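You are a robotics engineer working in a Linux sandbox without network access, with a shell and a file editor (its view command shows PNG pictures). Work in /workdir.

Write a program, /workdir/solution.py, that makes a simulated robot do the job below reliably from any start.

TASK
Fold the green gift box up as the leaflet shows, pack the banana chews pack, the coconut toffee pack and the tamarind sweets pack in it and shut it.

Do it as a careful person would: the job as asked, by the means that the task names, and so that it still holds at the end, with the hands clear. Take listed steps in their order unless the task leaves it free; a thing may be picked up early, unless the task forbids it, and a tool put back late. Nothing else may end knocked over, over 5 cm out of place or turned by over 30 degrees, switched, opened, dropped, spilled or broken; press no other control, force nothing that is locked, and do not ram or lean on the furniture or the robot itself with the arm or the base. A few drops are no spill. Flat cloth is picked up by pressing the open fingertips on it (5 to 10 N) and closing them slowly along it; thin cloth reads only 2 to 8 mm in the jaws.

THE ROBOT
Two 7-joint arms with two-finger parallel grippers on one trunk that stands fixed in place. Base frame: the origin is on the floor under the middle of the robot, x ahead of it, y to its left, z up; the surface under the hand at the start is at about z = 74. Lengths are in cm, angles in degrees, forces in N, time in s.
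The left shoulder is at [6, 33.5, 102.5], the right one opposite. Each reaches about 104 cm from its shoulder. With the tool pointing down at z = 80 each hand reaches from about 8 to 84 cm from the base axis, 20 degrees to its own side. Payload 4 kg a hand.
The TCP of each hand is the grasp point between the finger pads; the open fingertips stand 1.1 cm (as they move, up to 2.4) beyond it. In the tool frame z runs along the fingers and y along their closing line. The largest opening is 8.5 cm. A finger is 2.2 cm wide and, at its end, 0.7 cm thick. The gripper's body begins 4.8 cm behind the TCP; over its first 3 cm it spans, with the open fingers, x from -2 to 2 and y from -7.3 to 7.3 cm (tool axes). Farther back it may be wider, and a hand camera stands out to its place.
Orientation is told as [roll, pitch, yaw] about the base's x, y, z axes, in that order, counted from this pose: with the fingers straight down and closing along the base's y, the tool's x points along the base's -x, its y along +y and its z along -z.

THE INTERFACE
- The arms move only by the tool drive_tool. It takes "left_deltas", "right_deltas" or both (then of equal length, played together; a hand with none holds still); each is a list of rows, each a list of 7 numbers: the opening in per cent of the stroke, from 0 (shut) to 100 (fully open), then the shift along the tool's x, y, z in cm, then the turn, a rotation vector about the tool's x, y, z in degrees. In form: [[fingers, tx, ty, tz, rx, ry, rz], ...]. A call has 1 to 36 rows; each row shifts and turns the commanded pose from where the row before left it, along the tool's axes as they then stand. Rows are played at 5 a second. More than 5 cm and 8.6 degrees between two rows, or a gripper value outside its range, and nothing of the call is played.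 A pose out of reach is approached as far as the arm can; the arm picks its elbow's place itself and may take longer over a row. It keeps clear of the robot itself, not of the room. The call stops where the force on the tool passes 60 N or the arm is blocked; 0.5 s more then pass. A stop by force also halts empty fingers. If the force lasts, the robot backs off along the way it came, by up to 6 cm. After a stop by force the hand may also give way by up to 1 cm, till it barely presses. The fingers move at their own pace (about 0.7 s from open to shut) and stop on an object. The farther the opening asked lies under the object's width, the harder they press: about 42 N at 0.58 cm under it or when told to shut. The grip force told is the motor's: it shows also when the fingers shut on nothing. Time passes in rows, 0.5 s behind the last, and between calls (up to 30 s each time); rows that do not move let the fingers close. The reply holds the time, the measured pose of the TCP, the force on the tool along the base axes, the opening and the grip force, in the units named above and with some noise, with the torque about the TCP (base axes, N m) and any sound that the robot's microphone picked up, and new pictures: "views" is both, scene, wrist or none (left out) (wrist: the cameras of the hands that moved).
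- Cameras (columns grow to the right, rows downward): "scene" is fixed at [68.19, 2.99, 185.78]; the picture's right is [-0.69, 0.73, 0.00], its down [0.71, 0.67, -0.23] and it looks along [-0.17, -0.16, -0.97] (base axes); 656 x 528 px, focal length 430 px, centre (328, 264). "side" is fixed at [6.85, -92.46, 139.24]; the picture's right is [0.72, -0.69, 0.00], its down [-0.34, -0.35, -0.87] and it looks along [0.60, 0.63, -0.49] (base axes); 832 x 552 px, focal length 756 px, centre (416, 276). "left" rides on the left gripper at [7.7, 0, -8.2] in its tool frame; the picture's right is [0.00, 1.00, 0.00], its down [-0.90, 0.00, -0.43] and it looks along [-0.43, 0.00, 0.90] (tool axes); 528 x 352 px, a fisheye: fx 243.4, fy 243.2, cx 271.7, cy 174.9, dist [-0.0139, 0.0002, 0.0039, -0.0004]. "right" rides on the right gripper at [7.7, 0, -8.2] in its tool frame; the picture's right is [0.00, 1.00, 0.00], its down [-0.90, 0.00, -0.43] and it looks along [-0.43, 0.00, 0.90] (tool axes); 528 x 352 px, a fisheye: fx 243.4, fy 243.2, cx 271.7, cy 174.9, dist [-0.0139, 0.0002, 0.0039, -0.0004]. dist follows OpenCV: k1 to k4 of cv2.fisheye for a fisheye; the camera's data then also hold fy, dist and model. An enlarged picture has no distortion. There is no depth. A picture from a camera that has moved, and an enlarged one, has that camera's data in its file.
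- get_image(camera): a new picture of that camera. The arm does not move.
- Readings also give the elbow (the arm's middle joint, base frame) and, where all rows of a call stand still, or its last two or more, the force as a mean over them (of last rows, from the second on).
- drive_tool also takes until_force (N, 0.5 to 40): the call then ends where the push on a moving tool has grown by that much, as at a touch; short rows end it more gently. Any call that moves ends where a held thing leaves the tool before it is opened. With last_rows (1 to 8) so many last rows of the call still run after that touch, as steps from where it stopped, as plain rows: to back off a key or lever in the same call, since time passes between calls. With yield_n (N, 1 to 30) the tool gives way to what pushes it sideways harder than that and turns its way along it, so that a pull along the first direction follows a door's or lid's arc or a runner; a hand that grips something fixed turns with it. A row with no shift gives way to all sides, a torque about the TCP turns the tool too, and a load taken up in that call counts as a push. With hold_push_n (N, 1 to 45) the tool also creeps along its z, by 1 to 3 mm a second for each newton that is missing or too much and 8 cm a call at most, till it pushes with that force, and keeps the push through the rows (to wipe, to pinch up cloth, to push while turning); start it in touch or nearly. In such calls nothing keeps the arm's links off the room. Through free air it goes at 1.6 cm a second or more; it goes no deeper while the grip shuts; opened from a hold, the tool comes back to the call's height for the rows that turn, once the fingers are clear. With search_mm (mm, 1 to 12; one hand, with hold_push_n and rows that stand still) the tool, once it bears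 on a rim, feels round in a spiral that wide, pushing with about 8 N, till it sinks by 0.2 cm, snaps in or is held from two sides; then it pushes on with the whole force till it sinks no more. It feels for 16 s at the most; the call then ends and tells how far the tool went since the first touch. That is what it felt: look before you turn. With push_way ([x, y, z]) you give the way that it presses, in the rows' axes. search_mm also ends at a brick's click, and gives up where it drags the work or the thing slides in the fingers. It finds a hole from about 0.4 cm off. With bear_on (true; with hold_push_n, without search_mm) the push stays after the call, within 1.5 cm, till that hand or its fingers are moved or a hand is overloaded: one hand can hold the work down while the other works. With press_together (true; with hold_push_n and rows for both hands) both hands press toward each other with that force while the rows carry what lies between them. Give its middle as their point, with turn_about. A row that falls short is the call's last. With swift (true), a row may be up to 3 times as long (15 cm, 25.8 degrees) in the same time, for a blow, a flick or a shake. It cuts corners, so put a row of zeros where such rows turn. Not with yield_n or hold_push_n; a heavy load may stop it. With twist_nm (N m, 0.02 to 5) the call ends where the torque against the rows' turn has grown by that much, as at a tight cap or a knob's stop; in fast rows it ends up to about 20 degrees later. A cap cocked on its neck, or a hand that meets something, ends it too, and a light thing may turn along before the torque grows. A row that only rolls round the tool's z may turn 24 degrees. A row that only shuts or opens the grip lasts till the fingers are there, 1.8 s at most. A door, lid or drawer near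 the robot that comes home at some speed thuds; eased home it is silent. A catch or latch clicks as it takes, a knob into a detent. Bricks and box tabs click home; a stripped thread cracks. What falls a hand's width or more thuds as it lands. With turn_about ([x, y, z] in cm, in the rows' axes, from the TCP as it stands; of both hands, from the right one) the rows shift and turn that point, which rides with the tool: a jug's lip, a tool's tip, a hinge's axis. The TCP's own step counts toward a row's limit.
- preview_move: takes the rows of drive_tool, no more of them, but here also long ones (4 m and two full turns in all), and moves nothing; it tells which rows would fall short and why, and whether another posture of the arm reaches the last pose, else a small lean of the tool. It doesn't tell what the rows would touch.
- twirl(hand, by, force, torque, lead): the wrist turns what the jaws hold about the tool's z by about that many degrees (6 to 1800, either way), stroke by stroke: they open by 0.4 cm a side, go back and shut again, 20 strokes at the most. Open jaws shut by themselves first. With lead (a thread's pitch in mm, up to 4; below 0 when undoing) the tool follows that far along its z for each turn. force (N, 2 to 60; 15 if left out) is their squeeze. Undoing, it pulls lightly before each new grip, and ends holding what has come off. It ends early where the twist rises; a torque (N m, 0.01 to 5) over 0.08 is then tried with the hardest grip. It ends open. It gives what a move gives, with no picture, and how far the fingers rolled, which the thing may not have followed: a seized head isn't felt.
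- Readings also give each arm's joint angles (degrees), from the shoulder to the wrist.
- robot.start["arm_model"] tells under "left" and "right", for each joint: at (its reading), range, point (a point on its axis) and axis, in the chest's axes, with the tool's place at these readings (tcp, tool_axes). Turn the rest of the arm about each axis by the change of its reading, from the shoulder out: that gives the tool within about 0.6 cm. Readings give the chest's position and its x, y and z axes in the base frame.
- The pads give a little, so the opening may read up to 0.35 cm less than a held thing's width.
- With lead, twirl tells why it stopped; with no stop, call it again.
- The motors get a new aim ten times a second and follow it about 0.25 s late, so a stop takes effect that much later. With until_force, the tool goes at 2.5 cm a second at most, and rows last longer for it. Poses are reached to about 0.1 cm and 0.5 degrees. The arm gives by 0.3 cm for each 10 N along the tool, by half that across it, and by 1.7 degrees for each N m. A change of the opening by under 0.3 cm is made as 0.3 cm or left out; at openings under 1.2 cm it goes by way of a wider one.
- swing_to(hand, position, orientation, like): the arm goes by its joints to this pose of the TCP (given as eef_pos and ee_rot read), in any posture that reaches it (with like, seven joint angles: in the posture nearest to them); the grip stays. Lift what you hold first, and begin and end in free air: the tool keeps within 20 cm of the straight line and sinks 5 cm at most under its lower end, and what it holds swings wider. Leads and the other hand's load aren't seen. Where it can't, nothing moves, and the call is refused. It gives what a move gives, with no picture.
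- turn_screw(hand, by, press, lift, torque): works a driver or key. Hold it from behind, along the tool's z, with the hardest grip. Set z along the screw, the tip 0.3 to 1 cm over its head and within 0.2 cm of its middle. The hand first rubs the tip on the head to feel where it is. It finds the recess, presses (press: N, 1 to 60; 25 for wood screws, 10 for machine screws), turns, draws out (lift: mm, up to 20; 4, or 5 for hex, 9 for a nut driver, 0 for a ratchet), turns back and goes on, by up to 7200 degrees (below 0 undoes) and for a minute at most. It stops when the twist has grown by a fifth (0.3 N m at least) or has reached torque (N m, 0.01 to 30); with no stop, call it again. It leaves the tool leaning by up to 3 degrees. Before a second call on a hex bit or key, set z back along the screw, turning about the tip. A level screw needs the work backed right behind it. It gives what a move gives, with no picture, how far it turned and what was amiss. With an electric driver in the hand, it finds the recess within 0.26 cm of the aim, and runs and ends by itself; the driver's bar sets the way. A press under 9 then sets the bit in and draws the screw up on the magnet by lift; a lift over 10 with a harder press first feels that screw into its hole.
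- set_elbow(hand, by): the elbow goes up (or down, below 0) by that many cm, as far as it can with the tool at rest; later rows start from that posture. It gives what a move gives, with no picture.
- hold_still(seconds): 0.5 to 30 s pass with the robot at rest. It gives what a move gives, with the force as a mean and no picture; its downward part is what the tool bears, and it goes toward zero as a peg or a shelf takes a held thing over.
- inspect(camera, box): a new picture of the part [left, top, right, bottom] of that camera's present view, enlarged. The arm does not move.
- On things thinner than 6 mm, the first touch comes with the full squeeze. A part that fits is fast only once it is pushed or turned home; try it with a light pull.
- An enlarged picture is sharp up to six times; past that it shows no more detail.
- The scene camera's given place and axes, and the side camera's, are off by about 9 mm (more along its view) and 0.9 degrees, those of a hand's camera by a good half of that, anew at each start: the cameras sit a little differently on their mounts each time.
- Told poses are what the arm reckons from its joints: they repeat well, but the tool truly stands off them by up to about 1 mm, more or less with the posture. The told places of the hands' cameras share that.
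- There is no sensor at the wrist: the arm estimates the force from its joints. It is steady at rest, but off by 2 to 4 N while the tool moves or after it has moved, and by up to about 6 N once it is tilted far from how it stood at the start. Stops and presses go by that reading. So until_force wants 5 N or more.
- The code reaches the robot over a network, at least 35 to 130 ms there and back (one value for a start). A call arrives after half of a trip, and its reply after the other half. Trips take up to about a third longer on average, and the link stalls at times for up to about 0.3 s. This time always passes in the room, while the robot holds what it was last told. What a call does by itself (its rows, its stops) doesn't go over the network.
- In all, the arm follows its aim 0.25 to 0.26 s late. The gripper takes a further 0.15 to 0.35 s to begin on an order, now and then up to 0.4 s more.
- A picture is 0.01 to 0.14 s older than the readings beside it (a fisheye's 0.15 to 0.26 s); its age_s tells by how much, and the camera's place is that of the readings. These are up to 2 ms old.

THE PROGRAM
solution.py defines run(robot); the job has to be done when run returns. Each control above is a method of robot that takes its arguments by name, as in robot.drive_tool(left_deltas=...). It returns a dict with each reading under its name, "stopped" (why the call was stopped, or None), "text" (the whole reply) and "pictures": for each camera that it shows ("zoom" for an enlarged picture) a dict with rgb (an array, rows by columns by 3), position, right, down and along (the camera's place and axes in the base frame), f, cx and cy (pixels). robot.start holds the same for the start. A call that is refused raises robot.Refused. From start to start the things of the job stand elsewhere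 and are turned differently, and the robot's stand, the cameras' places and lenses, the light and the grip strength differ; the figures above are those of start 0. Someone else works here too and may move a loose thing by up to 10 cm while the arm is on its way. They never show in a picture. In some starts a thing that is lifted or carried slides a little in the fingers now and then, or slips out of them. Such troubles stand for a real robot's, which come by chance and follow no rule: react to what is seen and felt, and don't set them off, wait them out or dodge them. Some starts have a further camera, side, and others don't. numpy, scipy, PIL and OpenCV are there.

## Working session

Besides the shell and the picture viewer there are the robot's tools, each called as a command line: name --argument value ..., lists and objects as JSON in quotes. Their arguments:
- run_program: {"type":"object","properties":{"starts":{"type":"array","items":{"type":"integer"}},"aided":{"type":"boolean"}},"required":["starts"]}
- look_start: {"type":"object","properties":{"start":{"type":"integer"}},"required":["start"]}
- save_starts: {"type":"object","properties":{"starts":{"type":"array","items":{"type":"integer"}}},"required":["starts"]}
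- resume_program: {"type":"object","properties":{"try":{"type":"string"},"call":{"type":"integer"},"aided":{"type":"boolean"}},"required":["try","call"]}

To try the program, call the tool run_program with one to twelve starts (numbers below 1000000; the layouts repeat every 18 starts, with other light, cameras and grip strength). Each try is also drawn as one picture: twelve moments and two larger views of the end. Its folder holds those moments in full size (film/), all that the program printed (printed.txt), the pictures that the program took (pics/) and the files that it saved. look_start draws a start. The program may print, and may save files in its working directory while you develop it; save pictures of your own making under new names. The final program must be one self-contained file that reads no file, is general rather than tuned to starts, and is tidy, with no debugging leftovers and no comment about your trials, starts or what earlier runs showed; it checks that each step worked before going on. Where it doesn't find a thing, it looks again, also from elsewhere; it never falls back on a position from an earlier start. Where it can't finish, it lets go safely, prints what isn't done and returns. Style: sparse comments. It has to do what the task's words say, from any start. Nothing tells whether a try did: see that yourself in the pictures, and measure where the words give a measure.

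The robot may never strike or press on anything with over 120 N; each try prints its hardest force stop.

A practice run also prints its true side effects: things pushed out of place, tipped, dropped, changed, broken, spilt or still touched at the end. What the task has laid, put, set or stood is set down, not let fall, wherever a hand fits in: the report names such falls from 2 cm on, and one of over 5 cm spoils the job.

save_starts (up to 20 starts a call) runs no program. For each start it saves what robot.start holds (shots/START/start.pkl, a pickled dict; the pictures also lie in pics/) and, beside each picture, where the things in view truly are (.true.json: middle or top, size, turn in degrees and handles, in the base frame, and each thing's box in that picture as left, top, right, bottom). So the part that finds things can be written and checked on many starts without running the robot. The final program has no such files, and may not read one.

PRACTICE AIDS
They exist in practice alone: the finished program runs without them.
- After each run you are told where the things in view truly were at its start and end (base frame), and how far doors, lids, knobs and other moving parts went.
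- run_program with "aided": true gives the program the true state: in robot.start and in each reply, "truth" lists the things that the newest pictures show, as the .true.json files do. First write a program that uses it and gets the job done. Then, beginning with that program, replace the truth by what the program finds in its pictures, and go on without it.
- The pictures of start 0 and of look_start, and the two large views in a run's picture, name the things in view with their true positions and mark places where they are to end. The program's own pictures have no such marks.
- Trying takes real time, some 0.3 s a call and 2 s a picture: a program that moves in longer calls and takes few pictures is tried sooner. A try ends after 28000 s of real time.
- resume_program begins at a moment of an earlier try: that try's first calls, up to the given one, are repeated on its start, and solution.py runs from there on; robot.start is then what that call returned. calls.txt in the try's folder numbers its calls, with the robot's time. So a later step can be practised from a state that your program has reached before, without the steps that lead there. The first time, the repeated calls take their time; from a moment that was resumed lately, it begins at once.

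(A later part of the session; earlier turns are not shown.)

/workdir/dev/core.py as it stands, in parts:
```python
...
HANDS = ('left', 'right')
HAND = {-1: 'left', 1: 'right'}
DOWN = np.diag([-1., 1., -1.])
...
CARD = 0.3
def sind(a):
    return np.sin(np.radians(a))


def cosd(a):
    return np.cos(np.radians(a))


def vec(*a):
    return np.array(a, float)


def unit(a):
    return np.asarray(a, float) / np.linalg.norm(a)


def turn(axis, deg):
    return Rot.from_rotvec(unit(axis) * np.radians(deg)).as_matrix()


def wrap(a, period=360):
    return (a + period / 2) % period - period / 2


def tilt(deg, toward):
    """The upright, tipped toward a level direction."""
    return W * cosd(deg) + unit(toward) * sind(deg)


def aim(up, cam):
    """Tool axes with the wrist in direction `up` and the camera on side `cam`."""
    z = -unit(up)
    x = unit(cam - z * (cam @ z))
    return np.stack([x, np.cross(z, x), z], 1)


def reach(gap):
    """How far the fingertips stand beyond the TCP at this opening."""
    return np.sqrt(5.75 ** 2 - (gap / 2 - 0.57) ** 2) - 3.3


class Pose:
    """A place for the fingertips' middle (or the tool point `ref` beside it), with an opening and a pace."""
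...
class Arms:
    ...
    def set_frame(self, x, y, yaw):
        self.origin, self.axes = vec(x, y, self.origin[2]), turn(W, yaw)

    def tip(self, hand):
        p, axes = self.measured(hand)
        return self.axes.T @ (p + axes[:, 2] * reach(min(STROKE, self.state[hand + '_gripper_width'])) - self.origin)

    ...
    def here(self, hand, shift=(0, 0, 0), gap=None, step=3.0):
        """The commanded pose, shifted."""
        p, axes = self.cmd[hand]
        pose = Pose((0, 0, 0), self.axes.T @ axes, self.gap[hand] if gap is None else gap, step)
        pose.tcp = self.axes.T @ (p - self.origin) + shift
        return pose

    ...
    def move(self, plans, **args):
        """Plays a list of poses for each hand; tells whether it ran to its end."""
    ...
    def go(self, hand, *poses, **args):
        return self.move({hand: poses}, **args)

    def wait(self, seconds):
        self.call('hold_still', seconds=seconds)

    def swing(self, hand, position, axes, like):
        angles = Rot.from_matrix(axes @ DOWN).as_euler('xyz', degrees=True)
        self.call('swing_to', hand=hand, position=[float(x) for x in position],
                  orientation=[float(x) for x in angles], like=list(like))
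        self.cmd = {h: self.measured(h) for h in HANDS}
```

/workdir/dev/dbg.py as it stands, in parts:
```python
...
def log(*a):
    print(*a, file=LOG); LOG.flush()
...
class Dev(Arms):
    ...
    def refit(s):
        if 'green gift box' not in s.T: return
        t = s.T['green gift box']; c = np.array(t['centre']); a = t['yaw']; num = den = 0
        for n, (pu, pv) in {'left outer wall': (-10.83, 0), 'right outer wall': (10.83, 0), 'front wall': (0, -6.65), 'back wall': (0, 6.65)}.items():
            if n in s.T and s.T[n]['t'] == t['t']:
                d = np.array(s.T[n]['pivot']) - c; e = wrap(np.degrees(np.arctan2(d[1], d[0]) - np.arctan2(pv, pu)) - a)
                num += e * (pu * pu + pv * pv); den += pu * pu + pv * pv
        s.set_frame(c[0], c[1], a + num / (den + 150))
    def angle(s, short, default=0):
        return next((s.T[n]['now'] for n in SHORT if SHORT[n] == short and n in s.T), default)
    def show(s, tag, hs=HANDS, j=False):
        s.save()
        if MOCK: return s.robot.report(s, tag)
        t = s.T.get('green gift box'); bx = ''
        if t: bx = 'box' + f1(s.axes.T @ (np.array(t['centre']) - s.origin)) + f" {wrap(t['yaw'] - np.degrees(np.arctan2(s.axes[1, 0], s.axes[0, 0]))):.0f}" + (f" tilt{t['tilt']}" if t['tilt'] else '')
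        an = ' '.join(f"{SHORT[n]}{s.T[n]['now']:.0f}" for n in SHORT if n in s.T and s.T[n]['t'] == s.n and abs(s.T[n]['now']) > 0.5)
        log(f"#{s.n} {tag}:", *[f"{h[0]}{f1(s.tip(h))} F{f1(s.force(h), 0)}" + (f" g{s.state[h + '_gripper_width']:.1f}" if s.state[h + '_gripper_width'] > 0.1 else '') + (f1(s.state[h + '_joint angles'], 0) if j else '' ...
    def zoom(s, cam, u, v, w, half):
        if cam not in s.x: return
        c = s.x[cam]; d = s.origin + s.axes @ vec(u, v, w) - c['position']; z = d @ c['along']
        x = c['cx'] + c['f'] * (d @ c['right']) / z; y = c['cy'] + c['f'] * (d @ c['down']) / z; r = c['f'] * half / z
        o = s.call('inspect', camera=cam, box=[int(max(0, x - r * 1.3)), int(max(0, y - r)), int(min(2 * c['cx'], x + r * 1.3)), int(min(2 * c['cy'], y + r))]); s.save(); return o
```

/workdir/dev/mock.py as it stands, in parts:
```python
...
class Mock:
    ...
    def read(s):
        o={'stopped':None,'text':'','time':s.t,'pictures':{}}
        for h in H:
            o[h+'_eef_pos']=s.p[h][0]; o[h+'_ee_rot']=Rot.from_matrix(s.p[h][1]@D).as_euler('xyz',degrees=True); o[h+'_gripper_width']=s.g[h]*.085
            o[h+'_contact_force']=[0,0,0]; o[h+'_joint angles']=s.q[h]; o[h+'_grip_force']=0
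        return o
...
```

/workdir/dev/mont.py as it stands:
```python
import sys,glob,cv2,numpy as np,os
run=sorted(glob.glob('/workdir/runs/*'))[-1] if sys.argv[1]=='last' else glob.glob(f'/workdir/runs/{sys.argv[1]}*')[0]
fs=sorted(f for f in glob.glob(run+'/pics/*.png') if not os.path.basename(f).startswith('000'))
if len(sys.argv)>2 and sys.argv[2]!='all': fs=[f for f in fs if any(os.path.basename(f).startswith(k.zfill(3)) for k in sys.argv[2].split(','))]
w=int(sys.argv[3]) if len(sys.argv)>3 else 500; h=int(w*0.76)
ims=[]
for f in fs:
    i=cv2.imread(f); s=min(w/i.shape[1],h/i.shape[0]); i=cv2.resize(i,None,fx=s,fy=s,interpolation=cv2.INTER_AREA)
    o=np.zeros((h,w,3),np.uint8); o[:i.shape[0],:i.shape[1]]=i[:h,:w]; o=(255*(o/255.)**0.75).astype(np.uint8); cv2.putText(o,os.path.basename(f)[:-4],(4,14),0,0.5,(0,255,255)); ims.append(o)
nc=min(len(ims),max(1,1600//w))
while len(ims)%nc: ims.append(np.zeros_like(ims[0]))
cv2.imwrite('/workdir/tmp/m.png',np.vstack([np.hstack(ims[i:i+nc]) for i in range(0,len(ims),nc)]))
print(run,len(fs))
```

```bash
cd /workdir; dev/lg; python3 dev/mont.py last
```

```text
#3 home: l[-30.0 -0.2 22.9] F[3 -1 1] g8.5[-19 17 -41 104 12 64 153] r[14.8 -17.3 22.9] F[-1 -0 -1] g8.5[-18 17 -41 104 12 64 153] box[0.0 0.0 0.1] 0 
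#5 dragged: l[-17.3 4.7 0.2] F[7 -2 13] r[3.8 -8.0 0.2] F[3 4 5] box[-5.0 -1.9 0.1] -12 
#6 canon: l[-12.4 3.8 9.5] F[2 -1 -1] r[12.3 -0.8 9.6] F[-0 -1 -1] box[1.9 2.1 0.2] 9 
#9 hold: l[-17.0 20.0 10.0] F[2 -2 1][17 51 11 62 -9 68 -15] r[3.0 21.2 0.1] F[1 -7 18] g8.6[24 80 -28 19 28 83 156] box[0.0 0.1 0.2] 0 
#10 in: l[-15.8 21.1 -0.0] F[-5 -2 2] box[-0.1 0.1 0.2] 0 
#11 lift: l[-15.6 21.1 1.1] F[-5 2 -4] box[0.0 0.2 0.2] 0 LW12
#12 lift: l[-14.4 21.1 3.1] F[-4 -1 2] box[0.0 0.2 0.2] -1 LW36
#13 fold: l[-12.9 21.4 4.1] F[-13 -5 17] box[0.2 0.4 0.2] -1 LW52
#14 fold: l[-8.9 21.3 4.8] F[4 0 14] box[0.2 0.4 0.2] -1 LW102
#16 off: l[-17.4 21.1 4.7] F[2 -0 -1] box[0.2 0.4 0.2] -1 LW52
#18 hold: l[-17.7 20.7 4.7] F[1 -1 0][4 53 1 69 -18 56 -2] r[-3.0 -3.4 0.8] F[1 -8 42] g8.6[92 59 52 119 61 -15 58] box[0.0 0.0 0.1] -0 LW52
#19 round wing: l[-10.9 19.0 1.6] F[2 0 -0] g1.5 box[0.0 0.0 0.1] -0 LW52
#21 pinch: l[-10.9 19.0 1.6] F[3 -0 -0] g0.3 box[0.0 0.1 0.1] -0 LW52
#22 th30: l[-11.2 16.9 7.1] F[5 -0 -5] g0.3 r[-3.0 -3.3 0.8] F[1 -6 41] g8.6 box[0.0 0.1 0.2] -0 BW29 LID2 LW34
#23 th60: l[-11.5 12.6 11.0] F[3 2 -2] g0.3 r[-3.0 -3.3 0.8] F[1 -6 42] g8.6 box[0.0 0.1 0.1] -0 BW59 LID2 LW11
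#24 th90: l[-11.6 6.5 12.5] F[2 3 -3] g0.3 r[-3.0 -3.3 0.8] F[1 -6 42] g8.6 box[0.0 0.1 0.1] -0 BW89 LID2 LW10
#25 th120: l[-11.5 1.3 11.3] F[1 5 -0] g0.3[-67 115 -71 116 5 18 136] r[-3.0 -3.3 0.8] F[1 -6 42] g8.6[92 59 52 119 61 -15 58] box[0.0 0.1 0.1] -0 BW117 LID-5 LW11
#26 th140: l[-11.6 -1.3 9.5] F[1 4 4] g0.3[-71 120 -68 117 12 21 144] r[-3.0 -3.3 0.8] F[1 -6 41] g8.6[92 59 52 119 61 -15 58] box[0.0 0.1 0.1] -0 BW134 LID-12 LW11
#29 back: l[-11.6 7.9 12.5] F[-1 -0 1] g0.3 r[-3.0 -3.3 0.8] F[1 -6 41] g8.6 box[0.0 0.1 0.1] -0 BW85 LID-4 LBE-1 LW10
#31 let go: l[-11.9 7.8 12.5] F[2 -2 0] g5.0 r[-3.0 -3.3 0.8] F[1 -6 41] g8.6 box[0.0 0.1 0.1] -0 BW72 LID-1 LBE-1 LW26
/workdir/runs/017_start16 3
```

View /workdir/tmp/m.png

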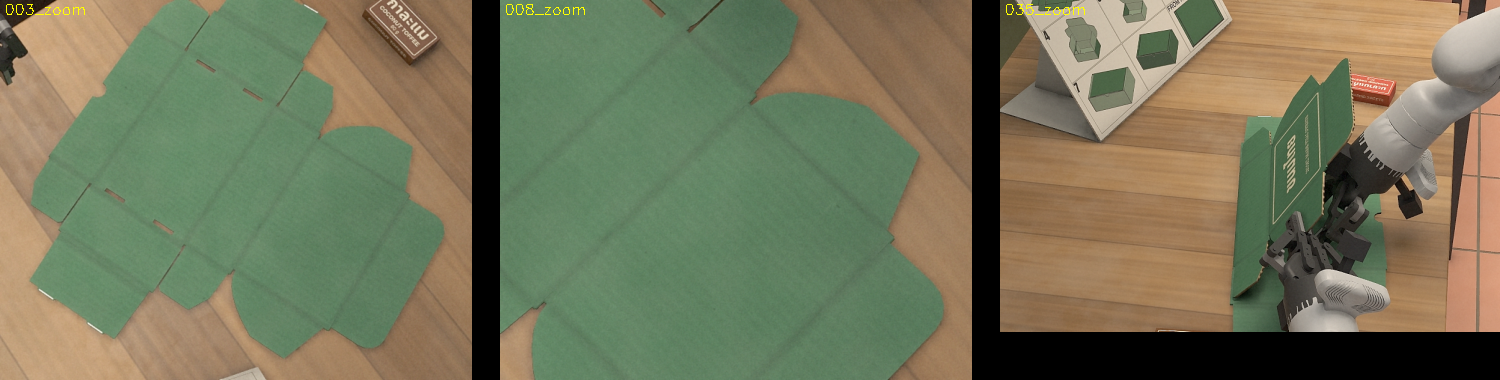

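```bash
cd /workdir; cat > dev/ops.py <<'E'


MOCK = False
HOME = (1, 34, -35, 80, 20, 72, 142)
CANON = (48, 2, -90)


def home(b):
    for s, h in HAND.items():
        b.swing(h, (46, -s * 20, 98), DOWN, HOME)


def drag(b, x, y, yaw):
    """two shut fingers slide the flat blank to the pose"""
    now = np.degrees(np.arctan2(b.axes[1, 0], b.axes[0, 0])); da = wrap(yaw - now)
    R = b.axes.T @ DOWN
    d = turn(W, -da / 2) @ b.axes.T @ vec(0, -1, 0)
    P = {h: vec(0, 1.5, 0) + s * 12.5 * d for s, h in HAND.items()}
    b.move({h: [Pose(P[h] + 6 * W, R), Pose(P[h] + W, R, step=2), Pose(P[h] - 0.7 * W, R, step=0.5)] for h in HANDS})
    b.show('pressed')
    shift = b.axes.T @ (vec(x, y, 74) - b.origin)
    n = int(max(abs(da) / 3, np.linalg.norm(shift), 1))
    b.move({h: [Pose(shift * t + turn(W, da * t) @ P[h] - 0.7 * W, turn(W, da * t) @ R) for t in np.arange(1, n + 1) / n] for h in HANDS})
    b.set_frame(x, y, yaw)
    b.show('dragged')
    b.move({h: [b.here(h, (0, 0, 1.5), step=0.7), b.here(h, (0, 0, 10))] for h in HANDS})


def press(b, h, at, R, gap, depth=1.6):
    low = 1.1 * abs(R[2, 0]) * 0.7
    at = vec(*at) + W * (low + CARD)
    b.go(h, Pose(at - R[:, 2] * 10, R, gap), Pose(at + W * 0.8, R, gap), Pose(at - W * depth, R, gap, 0.5))


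def unpress(b, h, depth=2.2):
    b.go(h, b.here(h, (0, 0, depth), step=0.7), b.here(h, W * depth - b.here(h).axes[:, 2] * 9))


def pry(hinge, out, length, top, lean=45, preload=0.6):
    """finger poses that lift a flap's edge by friction, get under it and fold it up to `top` degrees"""
    hinge = vec(*hinge, CARD / 2)

    def pose(a, r, lift, lam, step):
        along, normal = out * cosd(a) + W * sind(a), W * cosd(a) - out * sind(a)
        return Pose(hinge + along * r + normal * lift, turn(np.cross(W, out), lam) @ aim(W, -out), 0, step, (1.1, 0, -0.35))
    near = [pose(0, length + 1, 6, 0, 3), pose(0, length + 1, 0.8, 0, 1.5), pose(0, length + 1, 0.1, 0, 0.35), pose(0, length - preload, 0.1, 0, 0.35)]
    lift = [pose(a, length - preload * np.interp(a, (15, 45), (1, 0.2)), np.interp(a, (0, 20, 45), (0.1, 0.1, -0.15)), np.interp(a, (5, 40), (0, lean)), 0.6) for a in range(4, 45, 4)]
    fold = [pose(a, np.interp(a, (44, 65), (length - 0.15, length - 1.4)), np.interp(a, (90, 150), (-0.15, -0.5)), np.interp(a, (60, 100), (lean, 25)), 1) for a in np.arange(50, top + 1, 5)]
    return near, lift, fold


def raise_flap(b, s, hinge, length, top, hold=4):
    F = HAND[s]
    near, lift, fold = pry(hinge, s * U, length, top)
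    b.go(F, *near); b.show('in', F)
    b.go(F, *lift); b.show('lift', F)
    b.go(F, *fold[:4]); b.show('fold', F)
    b.go(F, *fold[4:]); b.show('fold', F); b.wait(hold)
    back = fold[::-2]
    b.go(F, *back, Pose(back[-1].tcp + (s * 6, 0, 1) + back[-1].axes[:, 2] * reach(0), back[-1].axes)); b.show('off', F)


def back_wall(b, s=-1):
    F, H = HAND[s], HAND[-s]
    b.zoom('scene', s * 6, 16, 0, 12); b.refit()
    b.go(F, Pose((s * 17, 20, 10), aim(W, -s * U)))
    press(b, H, (-s * 4, 20.5, 0), aim(W, -V), 8.5); b.show('hold')
    raise_flap(b, s, (s * 9.7, 20.5), 5.5, 105)
    unpress(b, H); b.refit()
    press(b, H, (s * 3, -3.5, 0), aim(tilt(33, -V), -V), 8.5, 1.5); b.show('hold')
    phi = b.angle('LW', 52)

    def wing(th, phi, lid, depth, gap, step=1.5, v=19):
        Rb = turn(U, th); Rl = Rb @ turn(U, lid)
        o = vec(0, 6.65, 0.15) + Rb @ V * 6.5 + Rl @ vec(s * 9.7, v - 13.15, 0)
        out = Rl @ (s * U * cosd(phi) + W * sind(phi))
        return Pose(o + out * depth, aim(out, Rl @ V), gap, step)
    b.go(F, b.here(F, (0, 0, 3)), wing(0, phi, 0, 9, 3, 3), wing(0, phi, 0, 2.6, 3, 1), wing(0, phi, 0, 2.6, 1.5), wing(0, phi, 0, 1.8, 1.5)); b.show('round wing', F)
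    b.go(F, wing(0, phi, 0, 1.8, 0)); b.wait(0.5)
    f = lambda t: wing(t, np.interp(t, (5, 70, 120, 160), (phi, 0, 0, -20)), np.interp(t, (100, 160), (0, -50)), 1.8, 0)
    b.go(F, *[f(t) for t in range(5, 141, 5)]); b.show('140')
    b.go(F, *[f(t) for t in range(145, 161, 5)]); b.show('160', j=True)
    b.zoom('side', 0, 5, 8, 22); b.wait(4)
    b.go(F, *[wing(t, np.interp(t, (85, 160), (5, -20)), np.interp(t, (85, 160), (-15, -50)), 1.8, 0) for t in range(155, 84, -5)]); b.show('back')
    b.go(F, b.here(F, gap=5)); b.wait(0.5); b.go(F, b.here(F, (s * 7, 0, 0))); b.show('let go')
    unpress(b, H)


def front_wall(b, s=-1):
    F, H = HAND[s], HAND[-s]
    b.go(F, Pose((s * 22, -9, 12), aim(W, -s * U)))
    b.zoom('scene', s * 6, -5, 0, 12); b.refit()
    press(b, H, (-s * 4, -8.5, 0), aim(W, -V), 8.5); b.show('hold')
    raise_flap(b, s, (s * 10.5, -9.5), 6.2, 105)
    unpress(b, H); b.refit()
    press(b, H, (-s * 1, 1.8, 0), aim(tilt(6, -V), -V), 8.5, 1.7); b.show('hold')
    phi = b.angle('LFE', 52)

    def ear(th, phi, depth, gap, step=1.5, r=3.2, beta=20):
        Rw = turn(-U, th)
        out, radial = Rw @ (s * U * cosd(phi) + W * sind(phi)), Rw @ -V
        up = out * cosd(beta) + radial * sind(beta)
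        return Pose(vec(s * 10.5, -6.65, 0.15) + radial * r + out * 2.4 + up * depth, aim(up, radial), gap, step)
    b.go(F, b.here(F, (0, 0, 3)), ear(0, phi, 7, 3, 3), ear(0, phi, 0.7, 3, 1), ear(0, phi, 0.7, 1.5), ear(0, phi, 0, 1.5)); b.show('round ear', F)
    b.go(F, ear(0, phi, 0, 0)); b.wait(0.5)
    f = lambda t: ear(t, np.interp(t, (0, 90, 160), (phi, 0, -40)), 0, 0)
    for seg in (range(5, 61, 5), range(65, 121, 5), range(125, 141, 5), range(145, 161, 5)):
        b.go(F, *[f(t) for t in seg]); b.show(f'{seg[-1]}')
    b.zoom('side', 0, -3, 5, 20); b.wait(4)
    b.go(F, *[f(t) for t in range(155, 84, -5)]); b.show('back')
    b.go(F, b.here(F, gap=4)); b.wait(0.5); b.go(F, b.here(F, -7 * b.here(F).axes[:, 2])); b.show('let go')
    unpress(b, H)
E
cat > dev/a2.py <<'E'


def run(robot):
    b = Dev(robot); b.refit()
    home(b)
    if MOCK: b.set_frame(52.9, -4, -69)
    b.zoom('scene', 0, 8, 0, 22); b.refit()
    drag(b, *CANON); b.show('canon'); b.refit()
    back_wall(b)
    front_wall(b)
    b.zoom('scene', 0, 0, 0, 20); b.show('end')
E
dev/mk ops.py a2.py && python3 dev/mock.py 2>/dev/null
```

```text
   3s pressed:
   5s dragged:
   7s canon:
  14s hold:
  17s in:
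  20s lift:
  21s fold:
  23s fold:
  30s off:
  36s hold:
  41s round wing:
  48s 140:
  50s 160:
  57s back:
  59s let go:
  67s hold:
  71s in:
  73s lift:
  75s fold:
  77s fold:
  83s off:
  88s hold:
  93s round ear: left IK 9.3 left j4=145
  97s 60: left IK 6.2 left j4=145
 100s 120:
 102s 140:
 103s 160:
 110s back:
 113s let go:
 115s end:
```

```bash
cd /workdir; python3 - <<'E'
s=open('dev/ops.py').read()
s=s.replace("CANON = (48, 2, -90)","CANON = (49, 5, -90)").replace("def front_wall(b, s=-1)","def front_wall(b, s=1)").replace("b.angle('LFE', 52)","b.angle('RFE', 52)").replace("r=3.2, beta=20","r=3.6, beta=14")
s=s.replace("press(b, H, (-s * 4, 20.5, 0), aim(W, -V), 8.5)","press(b, H, (-s * 4, 20.5, 0), aim(tilt(20, -V), -V), 8.5, 1.3)")
open('dev/ops.py','w').write(s)
E
dev/mk ops.py a2.py && python3 dev/mock.py 2>/dev/null | grep -v ': *$'
```

```text
  96s round ear: right IK 0.5 right j4=145
 100s 60: right j4=142
 103s 120: table 0.7 rblock
 113s back: table 0.7 rblock
 115s let go: table 0.7 rblock
```

run_program --starts '[16]' --aided true

```text
start 16: the program ran to its end; ended at 129 s after 55 calls; force stops 3, the hardest at 60 N; side effects: none; picture: runs/018_start16/film.png
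truly, at the start (base frame, cm): green gift box middle [52.9, -4.0, 74.1], turned -69.0 degrees; banana chews pack middle [44.2, 39.0, 75.1], turned -81.0 degrees; green gift box inside top [53.2, -3.9, 74.3], turned -69.0 degrees; coconut toffee pack middle [56.3, 27.6, 75.1], turned 3.0 degrees; tamarind sweets pack middle [40.9, -32.8, 75.1], turned -10.0 degrees; green gift box left inner wall middle [45.3, 15.8, 74.1], turned to 0.0 degrees (shut 90.0, open 0.0); green gift box left wall top middle [46.6, 12.5, 74.1], turned to 0.0 degrees (shut 90.0, open 0.0); green gift box front wall middle [43.6, -7.5, 74.1], turned to 0.0 degrees (shut 90.0, open 0.0); green gift box right front ear middle [48.6, -20.1, 74.1], turned to -0.0 degrees (shut 90.0, open 0.0); green gift box left outer wall middle [47.8, 9.2, 74.1], turned to 0.0 degrees (shut 90.0, open 0.0); green gift box left front ear middle [38.9, 5.1, 74.1], turned to -0.0 degrees (shut 90.0, open 0.0); green gift box right outer wall middle [57.9, -17.2, 74.1], turned to 0.0 degrees (shut 90.0, open 0.0); green gift box left back ear middle [57.2, 12.1, 74.1], turned to 0.0 degrees (shut 90.0, open 0.0); green gift box right wall top middle [59.2, -20.5, 74.1], turned to 0.0 degrees (shut 90.0, open 0.0); green gift box right inner wall middle [60.4, -23.8, 74.1], turned to 0.0 degrees (shut 90.0, open 0.0); green gift box back wall middle [62.1, -0.5, 74.1], turned to -0.0 degrees (shut 90.0, open 0.0)
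truly, at the end (base frame, cm): green gift box middle [50.6, 2.1, 74.1], turned -82.0 degrees; banana chews pack middle [44.2, 39.0, 75.1], turned -81.0 degrees; green gift box inside top [51.0, 2.1, 74.3], turned -82.0 degrees; coconut toffee pack middle [56.6, 28.9, 75.1], turned -11.0 degrees; tamarind sweets pack middle [40.9, -32.8, 75.1], turned -10.0 degrees; green gift box right front ear middle [45.7, -12.2, 77.3], turned to 2.7 degrees (shut 90.0, open 0.0); green gift box right inner wall middle [53.5, -19.0, 74.2], turned to 0.0 degrees (shut 90.0, open 0.0); green gift box right wall top middle [53.0, -15.5, 74.2], turned to 0.1 degrees (shut 90.0, open 0.0); green gift box front wall middle [43.7, 1.1, 77.4], turned to 84.4 degrees (shut 90.0, open 0.0); green gift box right outer wall middle [52.5, -11.9, 74.2], turned to 0.1 degrees (shut 90.0, open 0.0); green gift box back wall middle [60.4, 3.4, 74.2], turned to 0.0 degrees (shut 90.0, open 0.0); green gift box left outer wall middle [48.7, 16.0, 74.2], turned to 0.0 degrees (shut 90.0, open 0.0); green gift box left front ear middle [40.7, 14.1, 77.1], turned to -24.4 degrees (shut 90.0, open 0.0); green gift box left back ear middle [58.5, 16.8, 74.2], turned to 0.1 degrees (shut 90.0, open 0.0); green gift box right back ear middle [62.1, -10.0, 74.2], turned to 0.2 degrees (shut 90.0, open 0.0); green gift box left wall top middle [48.2, 19.6, 74.2], turned to 0.3 degrees (shut 90.0, open 0.0)
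truly, parts that move: green gift box left inner wall turns from 90 (shut) to 0 (open) degrees: 0 at the start, 0 to 0.2 on the way, 0.1 at the end; green gift box left wall top turns from 90 (shut) to 0 (open) degrees: 0 at the start, 0 to 0.4 on the way, 0.3 at the end; green gift box front wall turns from 90 (shut) to 0 (open) degrees: 0 at the start, 0 to 151.9 on the way, 84.4 at the end; green gift box right front ear turns from 90 (shut) to 0 (open) degrees: -0 at the start, -39.7 to 105 on the way, 2.7 at the end; green gift box left outer wall turns from 90 (shut) to 0 (open) degrees: 0 at the start, 0 to 0 on the way, 0 at the end; green gift box left front ear turns from 90 (shut) to 0 (open) degrees: -0 at the start, -47.9 to 0.1 on the way, -24.4 at the end; green gift box right outer wall turns from 90 (shut) to 0 (open) degrees: 0 at the start, 0 to 0.1 on the way, 0.1 at the end; green gift box left back ear turns from 90 (shut) to 0 (open) degrees: 0 at the start, 0 to 0.1 on the way, 0.1 at the end
```

```bash
cd /workdir; dev/lg; python3 dev/mont.py last
```

```text
#4 pressed: l[-12.3 3.8 0.2] F[-3 -4 17] r[12.4 -0.7 0.2] F[1 -4 14] box[0.0 0.0 0.1] 0 
#5 dragged: l[-11.7 4.0 0.2] F[7 -0 16] r[12.5 -0.1 0.2] F[4 4 15] box[3.0 1.4 0.1] 8 
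#6 canon: l[-12.3 3.8 9.3] F[3 -0 -1] r[12.3 -0.7 9.4] F[-0 1 -2] box[2.8 1.2 0.2] 7 
#9 hold: l[-17.0 20.0 10.1] F[4 -2 1] r[4.0 20.7 0.5] F[-1 -5 15] g8.6 box[0.0 0.1 0.2] -0 
#10 in: l[-16.4 20.6 -0.0] F[-6 -0 2] box[0.0 0.2 0.2] -0 
#11 lift: l[-14.3 20.5 2.8] F[1 -1 1] box[0.2 0.3 0.2] -0 LW12
#12 fold: l[-12.1 20.5 2.9] F[1 1 -2] box[0.2 0.3 0.2] -0 LW12
#13 fold: l[-9.7 20.5 3.5] F[2 -1 -0] box[0.2 0.3 0.2] -0 LW12
#15 off: l[-19.1 20.5 4.0] F[1 0 0] box[0.2 0.3 0.2] -0 LW12
#17 hold: l[-19.2 20.3 4.0] F[0 -0 1] r[-3.1 -3.3 0.7] F[3 -6 31] g8.6 box[0.0 0.0 0.1] -0 LW12
   #18>> stopped in row 19 (left hand): the force on the tool passed its limit at 60 N (the readings are from after the stop); the commanded pose is now the measured one
#18 round wing: l[-16.4 20.3 3.0] F[1 -1 -2] g3.0 box[0.0 0.0 0.1] -0 LW12
   #19>> stopped in row 4 (left hand): the force on the tool passed its limit at 60 N (the readings are from after the stop); the commanded pose is now the measured one
   #21>> stopped in row 3 (left hand): the force on the tool passed its limit at 60 N (the readings are from after the stop); the commanded pose is now the measured one
#21 140: l[-14.3 20.6 3.3] F[2 -1 0] g0.6 r[-3.1 -3.2 0.8] F[-1 0 1] g8.5 box[0.0 0.1 0.1] -0 LW12
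#22 160: l[-11.4 -0.8 8.0] F[4 -2 -1][-47 94 -62 87 -6 60 138] r[-3.1 -3.2 0.8] F[-1 0 1] g8.5[63 48 10 111 93 19 39] box[0.0 0.1 0.1] -0 LW12
#25 back: l[-11.6 9.1 12.1] F[2 -2 -1] r[-3.1 -3.2 0.8] F[-1 0 1] g8.5 box[0.0 0.1 0.1] -0 LW12
#28 let go: l[-18.9 9.0 12.1] F[3 -2 0] g5.0 r[-3.1 -3.2 0.8] F[-1 0 1] g8.5 box[0.0 0.1 0.1] -0 LW12
#32 hold: l[-3.8 -8.3 0.2] F[-5 -5 34] g8.6 r[21.9 -9.2 12.0] F[-1 -0 -1] box[0.0 0.0 0.2] -0 
#33 in: r[17.8 -9.5 -0.1] F[9 3 -0] box[0.0 0.0 0.2] -0 
#34 lift: r[15.9 -9.4 3.4] F[6 2 2] box[0.0 0.0 0.2] -0 RFE42
#35 fold: r[14.2 -9.4 4.8] F[20 -5 32] box[0.0 0.0 0.2] -0 RFE62
#36 fold: r[10.4 -9.4 4.1] F[-0 1 -1] box[0.0 0.0 0.2] -0 RFE105
#38 off: r[20.3 -9.5 4.5] F[-1 2 -2] box[0.0 0.0 0.2] -0 RFE59
#40 hold: l[-1.0 2.0 0.3] F[-4 -5 29] g8.6 r[20.3 -9.5 4.5] F[-1 2 -2] box[0.0 0.0 0.1] -0 RFE59
#41 round ear: r[11.7 -10.2 2.3] F[-1 1 -2] g1.5 box[0.0 0.0 0.1] -0 RFE59
#44 60: l[-0.9 2.0 0.3] F[-3 -5 29] g8.6 r[12.8 -7.8 3.7] F[0 -1 -6] g0.3 box[0.0 0.0 0.1] -0 FW59 RFE20
#45 120: l[-0.9 2.1 0.2] F[-3 -4 28] g8.6 r[12.9 -5.5 3.6] F[1 -2 -5] g0.3 box[0.0 0.0 0.1] -0 FW120 RFE-17
#46 140: l[-0.9 2.1 0.3] F[-2 -3 28] g8.6 r[12.7 -4.6 3.4] F[2 -3 -3] g0.3 box[0.0 0.1 0.1] 1 FW140 LFE-8 RFE-29
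#47 160: l[-0.8 2.2 0.3] F[-2 -3 28] g8.6 r[12.4 -4.1 3.2] F[4 -8 4] g0.5 box[0.0 0.1 0.1] 1 FW152 LFE-46 RFE-40
#50 back: l[-0.8 2.2 0.3] F[-2 -2 28] g8.6 r[13.0 -6.7 3.8] F[-1 5 -6] g0.3 box[0.0 0.2 0.1] 1 FW84 LFE-24 RFE2
#53 let go: l[-0.8 2.2 0.3] F[-3 -2 28] g8.6 r[19.8 -6.5 5.5] F[-2 -0 -4] g4.0 box[0.0 0.2 0.1] 1 FW84 LFE-24 RFE3
#55 end: l[-1.1 1.0 9.9] F[1 -2 -0] g8.5 r[19.8 -6.5 5.5] F[-3 1 -4] g4.0 box[0.0 0.1 0.1] 1 FW84 LFE-24 RFE3
/workdir/runs/018_start16 6
```

```bash
cd /workdir; cat > dev/p1.py <<'E'


def stick(b, F, hinge, out, length, cam, pre, down, top=72):
    hinge = vec(*hinge, CARD / 2); R = aim(W, cam)
    ref = (R.T @ -out) * vec(1.1, 0.65, 0); half = np.abs(ref).sum()
    P = lambda s, w, st: Pose(hinge + out * s + W * (w - 0.15), R, 0, st, ref)
    b.go(F, P(length + 1, 8, 3), P(length + 1, 0.8, 2), P(length + 1, -down, 0.35), P(length - 0.9, -down, 0.35))
    e = (b.tip(F) - hinge) @ out - half
    b.show(f'in e={e - length:.2f} w={b.tip(F)[2]:.2f}', F)
    A = lambda a: P((e - pre) * cosd(a) + 0.13 * sind(a), 0.15 + (e - pre) * sind(a) - 0.13 * cosd(a) - down * max(0, 1 - a / 10), 0.6)
    b.go(F, *[A(a) for a in range(0, 25, 4)]); b.show('   24', F)
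    b.go(F, *[A(a) for a in range(28, top + 1, 4)]); b.show(f'   {top}', F)
    b.wait(2); b.show('   held', F)
    b.go(F, b.here(F, out * 0.7 + W * 1.2, step=0.7), b.here(F, out * 3 + W * 5)); b.show('   off', F)


def run(robot):
    b = Dev(robot); b.refit()
    home(b)
    if MOCK: b.set_frame(52.9, -4, -69)
    b.zoom('scene', 0, 8, 0, 22); b.refit()
    drag(b, 47, 5, -97); b.show('canon'); b.refit()
    for s, cams, pres in ((-1, (V, V, V, V), (0.7, 0.7, 0.4, 0.7)), (1, (-U, -U, -U, -U), (0.7, 0.7, 0.4, 0.7))):
        F, H = HAND[s], HAND[-s]
        b.go(F, Pose((s * 20, 5, 12), aim(W, -s * U)))
        for (hinge, L, hv), cam, pre in zip((((s * 9.7, 20.5), 5.5, 20.5), ((s * 10.5, 9.3), 6.2, 9.3), ((s * 10.5, -9.3), 6.2, -9), ((s * 17.6, 0), 6.7, 0)), cams, pres):
            b.zoom('scene', s * 8, hv, 0, 12); b.refit()
            press(b, H, (-s * 4, hv, 0), aim(tilt(15, -V), -V), 8.5, 1.4)
            log('---', hinge, cam, pre)
            stick(b, F, hinge, s * U, L, cam, pre, 0.2)
            b.go(F, b.here(F, (0, 0, 3)))
            unpress(b, H)
        b.go(F, Pose((s * 22, 0, 14), aim(W, -s * U)), Pose((s * 22, 0, 14), aim(W, -V)))
E
dev/mk ops.py p1.py && python3 dev/mock.py 2>/dev/null | grep -v ': *$'
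```

```text
 104s    24: hands 2.6 link/cam
```

run_program --starts '[16]' --aided true

```text
start 16: the program ran to its end; ended at 189 s after 82 calls; force stops 0; side effects: none; picture: runs/019_start16/film.png
truly, at the start (base frame, cm): green gift box middle [52.9, -4.0, 74.1], turned -69.0 degrees; banana chews pack middle [44.2, 39.0, 75.1], turned -81.0 degrees; green gift box inside top [53.2, -3.9, 74.3], turned -69.0 degrees; coconut toffee pack middle [56.3, 27.6, 75.1], turned 3.0 degrees; tamarind sweets pack middle [40.9, -32.8, 75.1], turned -10.0 degrees; green gift box left inner wall middle [45.3, 15.8, 74.1], turned to 0.0 degrees (shut 90.0, open 0.0); green gift box left wall top middle [46.6, 12.5, 74.1], turned to 0.0 degrees (shut 90.0, open 0.0); green gift box front wall middle [43.6, -7.5, 74.1], turned to 0.0 degrees (shut 90.0, open 0.0); green gift box right front ear middle [48.6, -20.1, 74.1], turned to -0.0 degrees (shut 90.0, open 0.0); green gift box left outer wall middle [47.8, 9.2, 74.1], turned to 0.0 degrees (shut 90.0, open 0.0); green gift box left front ear middle [38.9, 5.1, 74.1], turned to -0.0 degrees (shut 90.0, open 0.0); green gift box right outer wall middle [57.9, -17.2, 74.1], turned to 0.0 degrees (shut 90.0, open 0.0); green gift box left back ear middle [57.2, 12.1, 74.1], turned to 0.0 degrees (shut 90.0, open 0.0); green gift box right wall top middle [59.2, -20.5, 74.1], turned to 0.0 degrees (shut 90.0, open 0.0); green gift box right inner wall middle [60.4, -23.8, 74.1], turned to 0.0 degrees (shut 90.0, open 0.0); green gift box back wall middle [62.1, -0.5, 74.1], turned to -0.0 degrees (shut 90.0, open 0.0)
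truly, at the end (base frame, cm): green gift box middle [49.5, 2.0, 74.1], turned -86.0 degrees; banana chews pack middle [44.2, 39.0, 75.1], turned -81.0 degrees; green gift box inside top [49.9, 2.0, 74.3], turned -86.0 degrees; coconut toffee pack middle [56.6, 28.7, 75.1], turned -8.0 degrees; tamarind sweets pack middle [40.9, -32.8, 75.1], turned -10.0 degrees; green gift box front wall middle [39.6, 1.2, 74.2], turned to 0.0 degrees (shut 90.0, open 0.0); green gift box right inner wall middle [51.0, -18.8, 75.7], turned to 29.8 degrees (shut 90.0, open 0.0); green gift box left front ear middle [38.8, 14.1, 76.0], turned to 38.6 degrees (shut 90.0, open 0.0); green gift box left outer wall middle [48.4, 16.0, 74.2], turned to 0.0 degrees (shut 90.0, open 0.0); green gift box right wall top middle [50.8, -15.7, 74.2], turned to -0.4 degrees (shut 90.0, open 0.0); green gift box back wall middle [59.4, 2.7, 74.2], turned to 0.0 degrees (shut 90.0, open 0.0); green gift box left back ear middle [58.3, 15.5, 76.0], turned to 37.3 degrees (shut 90.0, open 0.0); green gift box left wall top middle [48.2, 19.6, 74.2], turned to -0.0 degrees (shut 90.0, open 0.0); green gift box right outer wall middle [50.5, -12.1, 74.2], turned to 0.2 degrees (shut 90.0, open 0.0); green gift box left inner wall middle [48.0, 22.6, 76.0], turned to 34.3 degrees (shut 90.0, open 0.0); green gift box right back ear middle [60.2, -10.1, 76.1], turned to 39.4 degrees (shut 90.0, open 0.0)
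truly, parts that move: green gift box left inner wall turns from 90 (shut) to 0 (open) degrees: 0 at the start, 0 to 67.4 on the way, 34.3 at the end; green gift box left wall top turns from 90 (shut) to 0 (open) degrees: 0 at the start, 0 to 11.8 on the way, -0 at the end; green gift box front wall turns from 90 (shut) to 0 (open) degrees: 0 at the start, 0 to 0.2 on the way, 0 at the end; green gift box right front ear turns from 90 (shut) to 0 (open) degrees: -0 at the start, -0 to 71.8 on the way, 37.5 at the end; green gift box left outer wall turns from 90 (shut) to 0 (open) degrees: 0 at the start, -0.1 to 0.1 on the way, 0 at the end; green gift box left front ear turns from 90 (shut) to 0 (open) degrees: -0 at the start, -0 to 74.1 on the way, 38.6 at the end; green gift box right outer wall turns from 90 (shut) to 0 (open) degrees: 0 at the start, 0 to 6.7 on the way, 0.2 at the end; green gift box left back ear turns from 90 (shut) to 0 (open) degrees: 0 at the start, 0 to 71.6 on the way, 37.3 at the end
```

```bash
cd /workdir; dev/lg | sed 's/box\[[^]]*\]//'
```

```text
#4 pressed: l[-12.4 3.1 0.2] F[-4 -4 17] r[12.4 0.1 0.2] F[1 -4 14]  0 
#5 dragged: l[-11.7 3.4 0.2] F[9 1 16] r[12.5 0.8 0.2] F[3 6 13]  12 
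#6 canon: l[-12.4 3.1 9.3] F[2 -2 -0] r[12.4 0.0 9.4] F[-0 -1 -1]  11 
--- (-9.7, 20.5) [0. 1. 0.] 0.7
#10 in e=-0.11 w=0.01: l[-15.7 20.7 0.0] F[-7 -0 1]  -0 
#11    24: l[-15.3 20.7 2.1] F[-4 2 -1]  -0 LW22
#12    72: l[-12.2 20.7 5.2] F[-2 -2 5]  -0 LW68
#13    held: l[-12.2 20.7 5.2] F[-2 -2 5]  -0 LW68
#14    off: l[-14.9 20.5 9.8] F[1 -2 1]  -0 LW36
--- (-10.5, 9.3) [0. 1. 0.] 0.7
#19 in e=-0.11 w=-0.01: l[-17.2 9.5 -0.0] F[-9 -0 3]  -0 LW36
#20    24: l[-16.7 9.5 2.5] F[-7 1 2]  -0 LBE24 LW36
#21    72: l[-13.0 9.5 5.9] F[-3 -3 8]  -0 LBE71 LW36
#22    held: l[-13.0 9.5 5.9] F[-3 -3 8]  -0 LBE72 LW36
#23    off: l[-15.9 9.3 10.4] F[3 -0 -1]  -0 LBE37 LW36
--- (-10.5, -9.3) [0. 1. 0.] 0.4
#28 in e=-0.12 w=-0.02: l[-17.2 -9.2 -0.0] F[-14 -0 7]  -0 LBE37
#29    24: l[-16.7 -9.3 2.4] F[-6 -1 1]  -0 LFE24 LBE37
#30    72: l[-13.0 -9.3 5.6] F[1 -1 2]  -0 LFE74 LBE37
#31    held: l[-12.9 -9.2 5.6] F[0 -2 -0]  -0 LFE74 LBE37
#32    off: l[-16.0 -9.3 10.6] F[3 -1 -1]  -0 LFE39
--- (-17.6, 0) [0. 1. 0.] 0.7
#37 in e=-0.13 w=-0.01: l[-24.8 0.1 -0.0] F[-12 -3 1]  0 LFE39 LBE37
#38    24: l[-24.2 0.0 2.7] F[-10 -2 3]  0 LFE39 LBE37 LT12 LI13
#39    72: l[-20.2 0.1 6.1] F[-2 -2 8]  0 LFE39 LBE37 LT9 LI66
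#40    held: l[-20.2 0.1 6.1] F[-2 -2 7]  0 LFE39 LBE37 LT8 LI67
#41    off: l[-23.0 0.0 10.8] F[2 -0 0]  0 LBE37 LI34
--- (9.7, 20.5) [-1. -0. -0.] 0.7
#48 in e=-0.05 w=-0.10: r[16.2 20.7 -0.1] F[10 -0 2]  -0 LBE37 LW36
#49    24: r[15.1 20.6 2.0] F[-1 -0 -2]  -0 LBE37 LW36
#50    72: r[12.4 20.6 4.6] F[-0 0 -0]  -0 LBE37 LW36
#51    held: r[12.3 20.6 4.6] F[-1 -1 0]  -0 LBE37 LW36
#52    off: r[15.3 20.6 9.6] F[-1 0 -1]  -0 LBE37 LW36
--- (10.5, 9.3) [-1. -0. -0.] 0.7
#57 in e=0.02 w=-0.09: r[17.8 9.4 -0.1] F[11 -2 5]  -0 LBE37 LW36
#58    24: r[17.4 9.5 2.2] F[8 -2 1]  -0 LBE37 LW36 RBE22
#59    72: r[13.3 9.4 5.3] F[0 1 -1]  -0 LBE37 LW36 RBE75
#60    held: r[13.3 9.4 5.3] F[0 1 -1]  -0 LBE37 LW36 RBE75
#61    off: r[16.3 9.4 10.2] F[-0 -0 -0]  -0 LBE37 LW36 RBE40
--- (10.5, -9.3) [-1. -0. -0.] 0.4
#66 in e=0.09 w=-0.09: r[17.9 -9.1 -0.1] F[18 1 11]  -0 LFE39 LI34 RBE40
#67    24: r[17.5 -9.2 2.1] F[7 0 0]  -0 LFE39 LI34 RFE20 RBE40
#68    72: r[13.7 -9.2 5.9] F[5 -2 11]  -0 LFE39 LI34 RFE72 RBE40
#69    held: r[13.7 -9.2 5.9] F[4 -2 11]  -0 LFE39 LI34 RFE72 RBE40
#70    off: r[16.4 -9.3 10.5] F[-2 0 -0]  -0 LFE39 LBE37 LI34 RFE38
--- (17.6, 0) [-1. -0. -0.] 0.7
#75 in e=0.02 w=-0.07: r[25.4 0.2 -0.1] F[15 -1 7]  -0 LFE39 LBE37 RFE38 RBE40
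#76    24: r[25.0 0.2 2.4] F[11 0 2]  -0 LFE39 LBE37 RFE38 RBE40 RT11 RI11
#77    72: r[20.6 0.1 5.6] F[1 -1 1]  -0 LFE39 LBE37 RFE38 RBE40 RO6 RT11 RI60
#78    held: r[20.6 0.1 5.7] F[1 -0 0]  -0 LFE39 LBE37 RFE38 RBE40 RO7 RT11 RI59
#79    off: r[23.6 0.1 10.7] F[-1 -0 -0]  -0 LFE39 LBE37 LI34 RBE39 RI30
```

```bash
cd /workdir; python3 - <<'E'
s=open('dev/ops.py').read()
i=s.index('def pry('); s=s[:i]
s=s.replace("def drag(b, x, y, yaw):","def drag(b, x, y, yaw, lean=20, gap=0, depth=0.7):")
s=s.replace("R = b.axes.T @ DOWN\n","R = b.axes.T @ aim(tilt(lean, -U), -U); depth -= 0.77 * sind(lean)\n")
s=s.replace("[Pose(P[h] + 6 * W, R), Pose(P[h] + W, R, step=2), Pose(P[h] - 0.7 * W, R, step=0.5)]","[Pose(P[h] + 6 * W, R, gap), Pose(P[h] + 1.3 * W, R, gap, 2), Pose(P[h] - depth * W, R, gap, 0.5)]")
s=s.replace("P[h] - 0.7 * W, turn(W, da * t) @ R)","P[h] - depth * W, turn(W, da * t) @ R, gap)")
s+='''def pry(b, s, hinge, length, cam, top=72, pre=0.7):
    F, out = HAND[s], s * U
    hinge = vec(*hinge, 0); R = aim(W, cam)
    ref = (R.T @ -out) * 0.65
    P = lambda x, w, st: Pose(hinge + out * x + W * w, R, 0, st, ref)
    b.go(F, P(length + 1, 8, 3), P(length + 1, 0.8, 2), P(length + 1, -0.2, 0.35), P(length - 0.9, -0.2, 0.35))
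    e = (b.tip(F) - hinge) @ out - 0.65
    b.show(f'in e={e - length:.2f}', F)
    A = lambda a: P((e - pre) * cosd(a) + 0.13 * sind(a), 0.15 + (e - pre) * sind(a) - 0.13 * cosd(a) - 0.2 * max(0, 1 - a / 10), 0.6)
    b.go(F, *[A(a) for a in range(0, top + 1, 4)]); b.show(f'   {top}', F)
    b.wait(1)
    b.go(F, b.here(F, out * 0.7 + W * 1.2, step=0.7), b.here(F, out * 3 + W * 4)); b.show('   off', F)


def scoop(s, hinge, length, cam, gap=7):
    """open jaws whose lower finger slides along the table under a raised flap"""
    R = aim(tilt(54, s * U), cam)
    ref = vec(0, np.sign(R[:, 1] @ -W) * (gap / 2 + 0.33), -0.33)
    P = lambda x, w, st: Pose(vec(*hinge, 0) + s * U * x + W * w, R, gap, st, ref)
    return [P(length + 2, 6, 3), P(length + 1.5, 0.65, 1.5), P(3.6, 0.65, 0.8)]


def back_wall(b, s=-1):
    F, H = HAND[s], HAND[-s]
    b.zoom('scene', s * 6, 16, 0, 12); b.refit()
    b.go(F, Pose((s * 17, 20, 10), aim(W, -s * U)))
    press(b, H, (-s * 4, 20.5, 0), aim(tilt(20, -V), -V), 8.5, 1.4); b.show('hold')
    pry(b, s, (s * 9.7, 20.5), 5.5, V)
    unpress(b, H); b.refit()
    press(b, H, (s * 3, -3.5, 0), aim(tilt(33, -V), -V), 8.5, 1.5); b.show('hold')

    def wing(th, phi, lid, gap=0, step=1.5, v=19, depth=2.0):
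        Rb = turn(U, th); Rl = Rb @ turn(U, lid)
        o = vec(0, 6.65, 0.15) + Rb @ V * 6.5 + Rl @ vec(s * 9.7, v - 13.15, 0)
        out = Rl @ (s * U * cosd(phi) + W * sind(phi))
        return Pose(o + out * depth, aim(out, Rl @ V), gap, step)
    b.go(F, *scoop(s, (s * 9.7, 19), 5.5, V)); b.show('scoop', F)
    b.go(F, wing(0, 45, 0, 1.6, 0.5)); b.show('round wing', F)
    b.go(F, wing(0, 45, 0)); b.wait(0.5)
    f = lambda t: wing(t, np.interp(t, (5, 70, 120, 160), (45, 0, 0, -20)), np.interp(t, (100, 160), (0, -50)))
    b.go(F, *[f(t) for t in range(5, 141, 5)]); b.show('140')
    b.go(F, *[f(t) for t in range(145, 161, 5)]); b.show('160', j=True)
    b.zoom('side', 0, 5, 8, 22); b.wait(4)
    b.go(F, *[wing(t, np.interp(t, (85, 160), (5, -20)), np.interp(t, (85, 160), (-15, -50))) for t in range(155, 84, -5)]); b.show('back')
    b.go(F, b.here(F, gap=5)); b.wait(0.5); b.go(F, b.here(F, (s * 7, 0, 0))); b.show('let go')
    unpress(b, H)


def front_wall(b, s=1):
    F, H = HAND[s], HAND[-s]
    b.go(H, Pose((-s * 22, 0, 16), aim(tilt(30, -s * U), s * U)), Pose((-s * 16, -9, 14), aim(W, -V)))
    b.go(F, Pose((s * 22, -9, 12), aim(W, -V)))
    b.zoom('scene', s * 6, -5, 0, 12); b.refit()
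    press(b, H, (-s * 2, -8.5, 0), aim(tilt(10, -V), -V), 8.5, 1.4); b.show('hold')
    pry(b, s, (s * 10.5, -9.5), 6.2, -V)
    unpress(b, H); b.refit()
    press(b, H, (-s * 1, 1.8, 0), aim(tilt(6, -V), -V), 8.5, 1.7); b.show('hold')

    def ear(th, phi, gap=0, step=1.5, r=3.6, beta=14):
        Rw = turn(-U, th)
        out, radial = Rw @ (s * U * cosd(phi) + W * sind(phi)), Rw @ -V
        up = out * cosd(beta) + radial * sind(beta)
        return Pose(vec(s * 10.5, -6.65, 0.15) + radial * r + out * 2.4, aim(up, radial), gap, step)
    b.go(F, *scoop(s, (s * 10.5, -10.3), 6.2, -V)); b.show('scoop', F)
    b.go(F, ear(0, 42, 1.6, 0.5)); b.show('round ear', F)
    b.go(F, ear(0, 42)); b.wait(0.5)
    f = lambda t: ear(t, np.interp(t, (0, 90, 160), (42, 0, -40)))
    b.go(F, *[f(t) for t in range(5, 151, 5)]); b.show('150')
    b.wait(5)
    b.go(F, *[f(t) for t in range(145, 84, -5)]); b.show('back')
    b.go(F, b.here(F, gap=4)); b.wait(0.5); b.go(F, b.here(F, -7 * b.here(F).axes[:, 2])); b.show('let go')
    unpress(b, H)


def ear_in(b, s, t, top=155):
    """sweeps the ear on side s of the front (t=-1) or back (t=1) wall round its hinge"""
    F = HAND[s]
    hinge = vec(s * 10.5, t * 6.75, 1.1)

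    def pose(a, r=4.8, clear=0.0, w=0.0, step=1.2):
        along, outer = s * U * cosd(a) - t * V * sind(a), s * U * sind(a) + t * V * cosd(a)
        up = unit(tilt(42, s * U) - V * (np.interp(a, (70, 140), (0, 0.35)) if t > 0 else 0))
        R = aim(up, -V)
        half = np.abs(R[:, :2].T @ outer) @ (1.1, 0.65)
        return Pose(hinge + along * r + outer * (0.15 + half + clear) + W * w, R, 0, step)
    a0 = -22
    b.go(F, pose(a0, 7.5, 1, 8, 3), pose(a0, 7.5, 1, 0, 2), pose(a0, 5.3, 1))
    b.go(F, *[pose(a, np.interp(a, (30, 90), (5.3, 4.8))) for a in range(a0, top + 1, 8)], pose(top)); b.show(f'ear {s} {t}', F)
    b.wait(4)
    b.go(F, *[pose(a, step=2) for a in range(top, 59, -15)], pose(60, 6, 1.5, 1, 2), pose(60, 9, 2, 9, 3)); b.show('   off', F)


def ears(b, s):
    F, H = HAND[s], HAND[-s]
    b.zoom('scene', s * 5, 0, 0, 12); b.refit()
    b.go(F, Pose((s * 24, -3, 12), aim(tilt(42, s * U), -V)))
    press(b, H, (-s * 3, -0.5, 0), aim(tilt(6, -V), -V), 7, 1.4); b.show('hold')
    ear_in(b, s, -1)
    ear_in(b, s, 1)
    unpress(b, H)
'''
open('dev/ops.py','w').write(s)
E
cat > dev/a2.py <<'E'


def run(robot):
    b = Dev(robot); b.refit()
    home(b)
    if MOCK: b.set_frame(52.9, -4, -69)
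    b.zoom('scene', 0, 8, 0, 22); b.refit()
    drag(b, *CANON); b.show('canon'); b.refit()
    drag(b, *CANON, 0, 5); b.show('canon'); b.refit()
    back_wall(b)
    front_wall(b)
    b.zoom('scene', 0, 0, 0, 20); b.show('walls')
    ears(b, 1); b.zoom('scene', 0, 0, 0, 20); b.show('ears')
    ears(b, -1); b.zoom('scene', 0, 0, 0, 20); b.show('ears')
E
dev/mk ops.py a2.py && python3 dev/mock.py 2>/dev/null | grep -v ': *$'
```

```text
  41s scoop: table 1.1 llink
  92s scoop: table 1.1 rlink
  93s round ear: right j4=142
 101s 150: table 0.7 rblock right j4=143
 109s back: table 0.7 rblock
 111s let go: table 0.7 rblock
 156s hold: left j7=158
```

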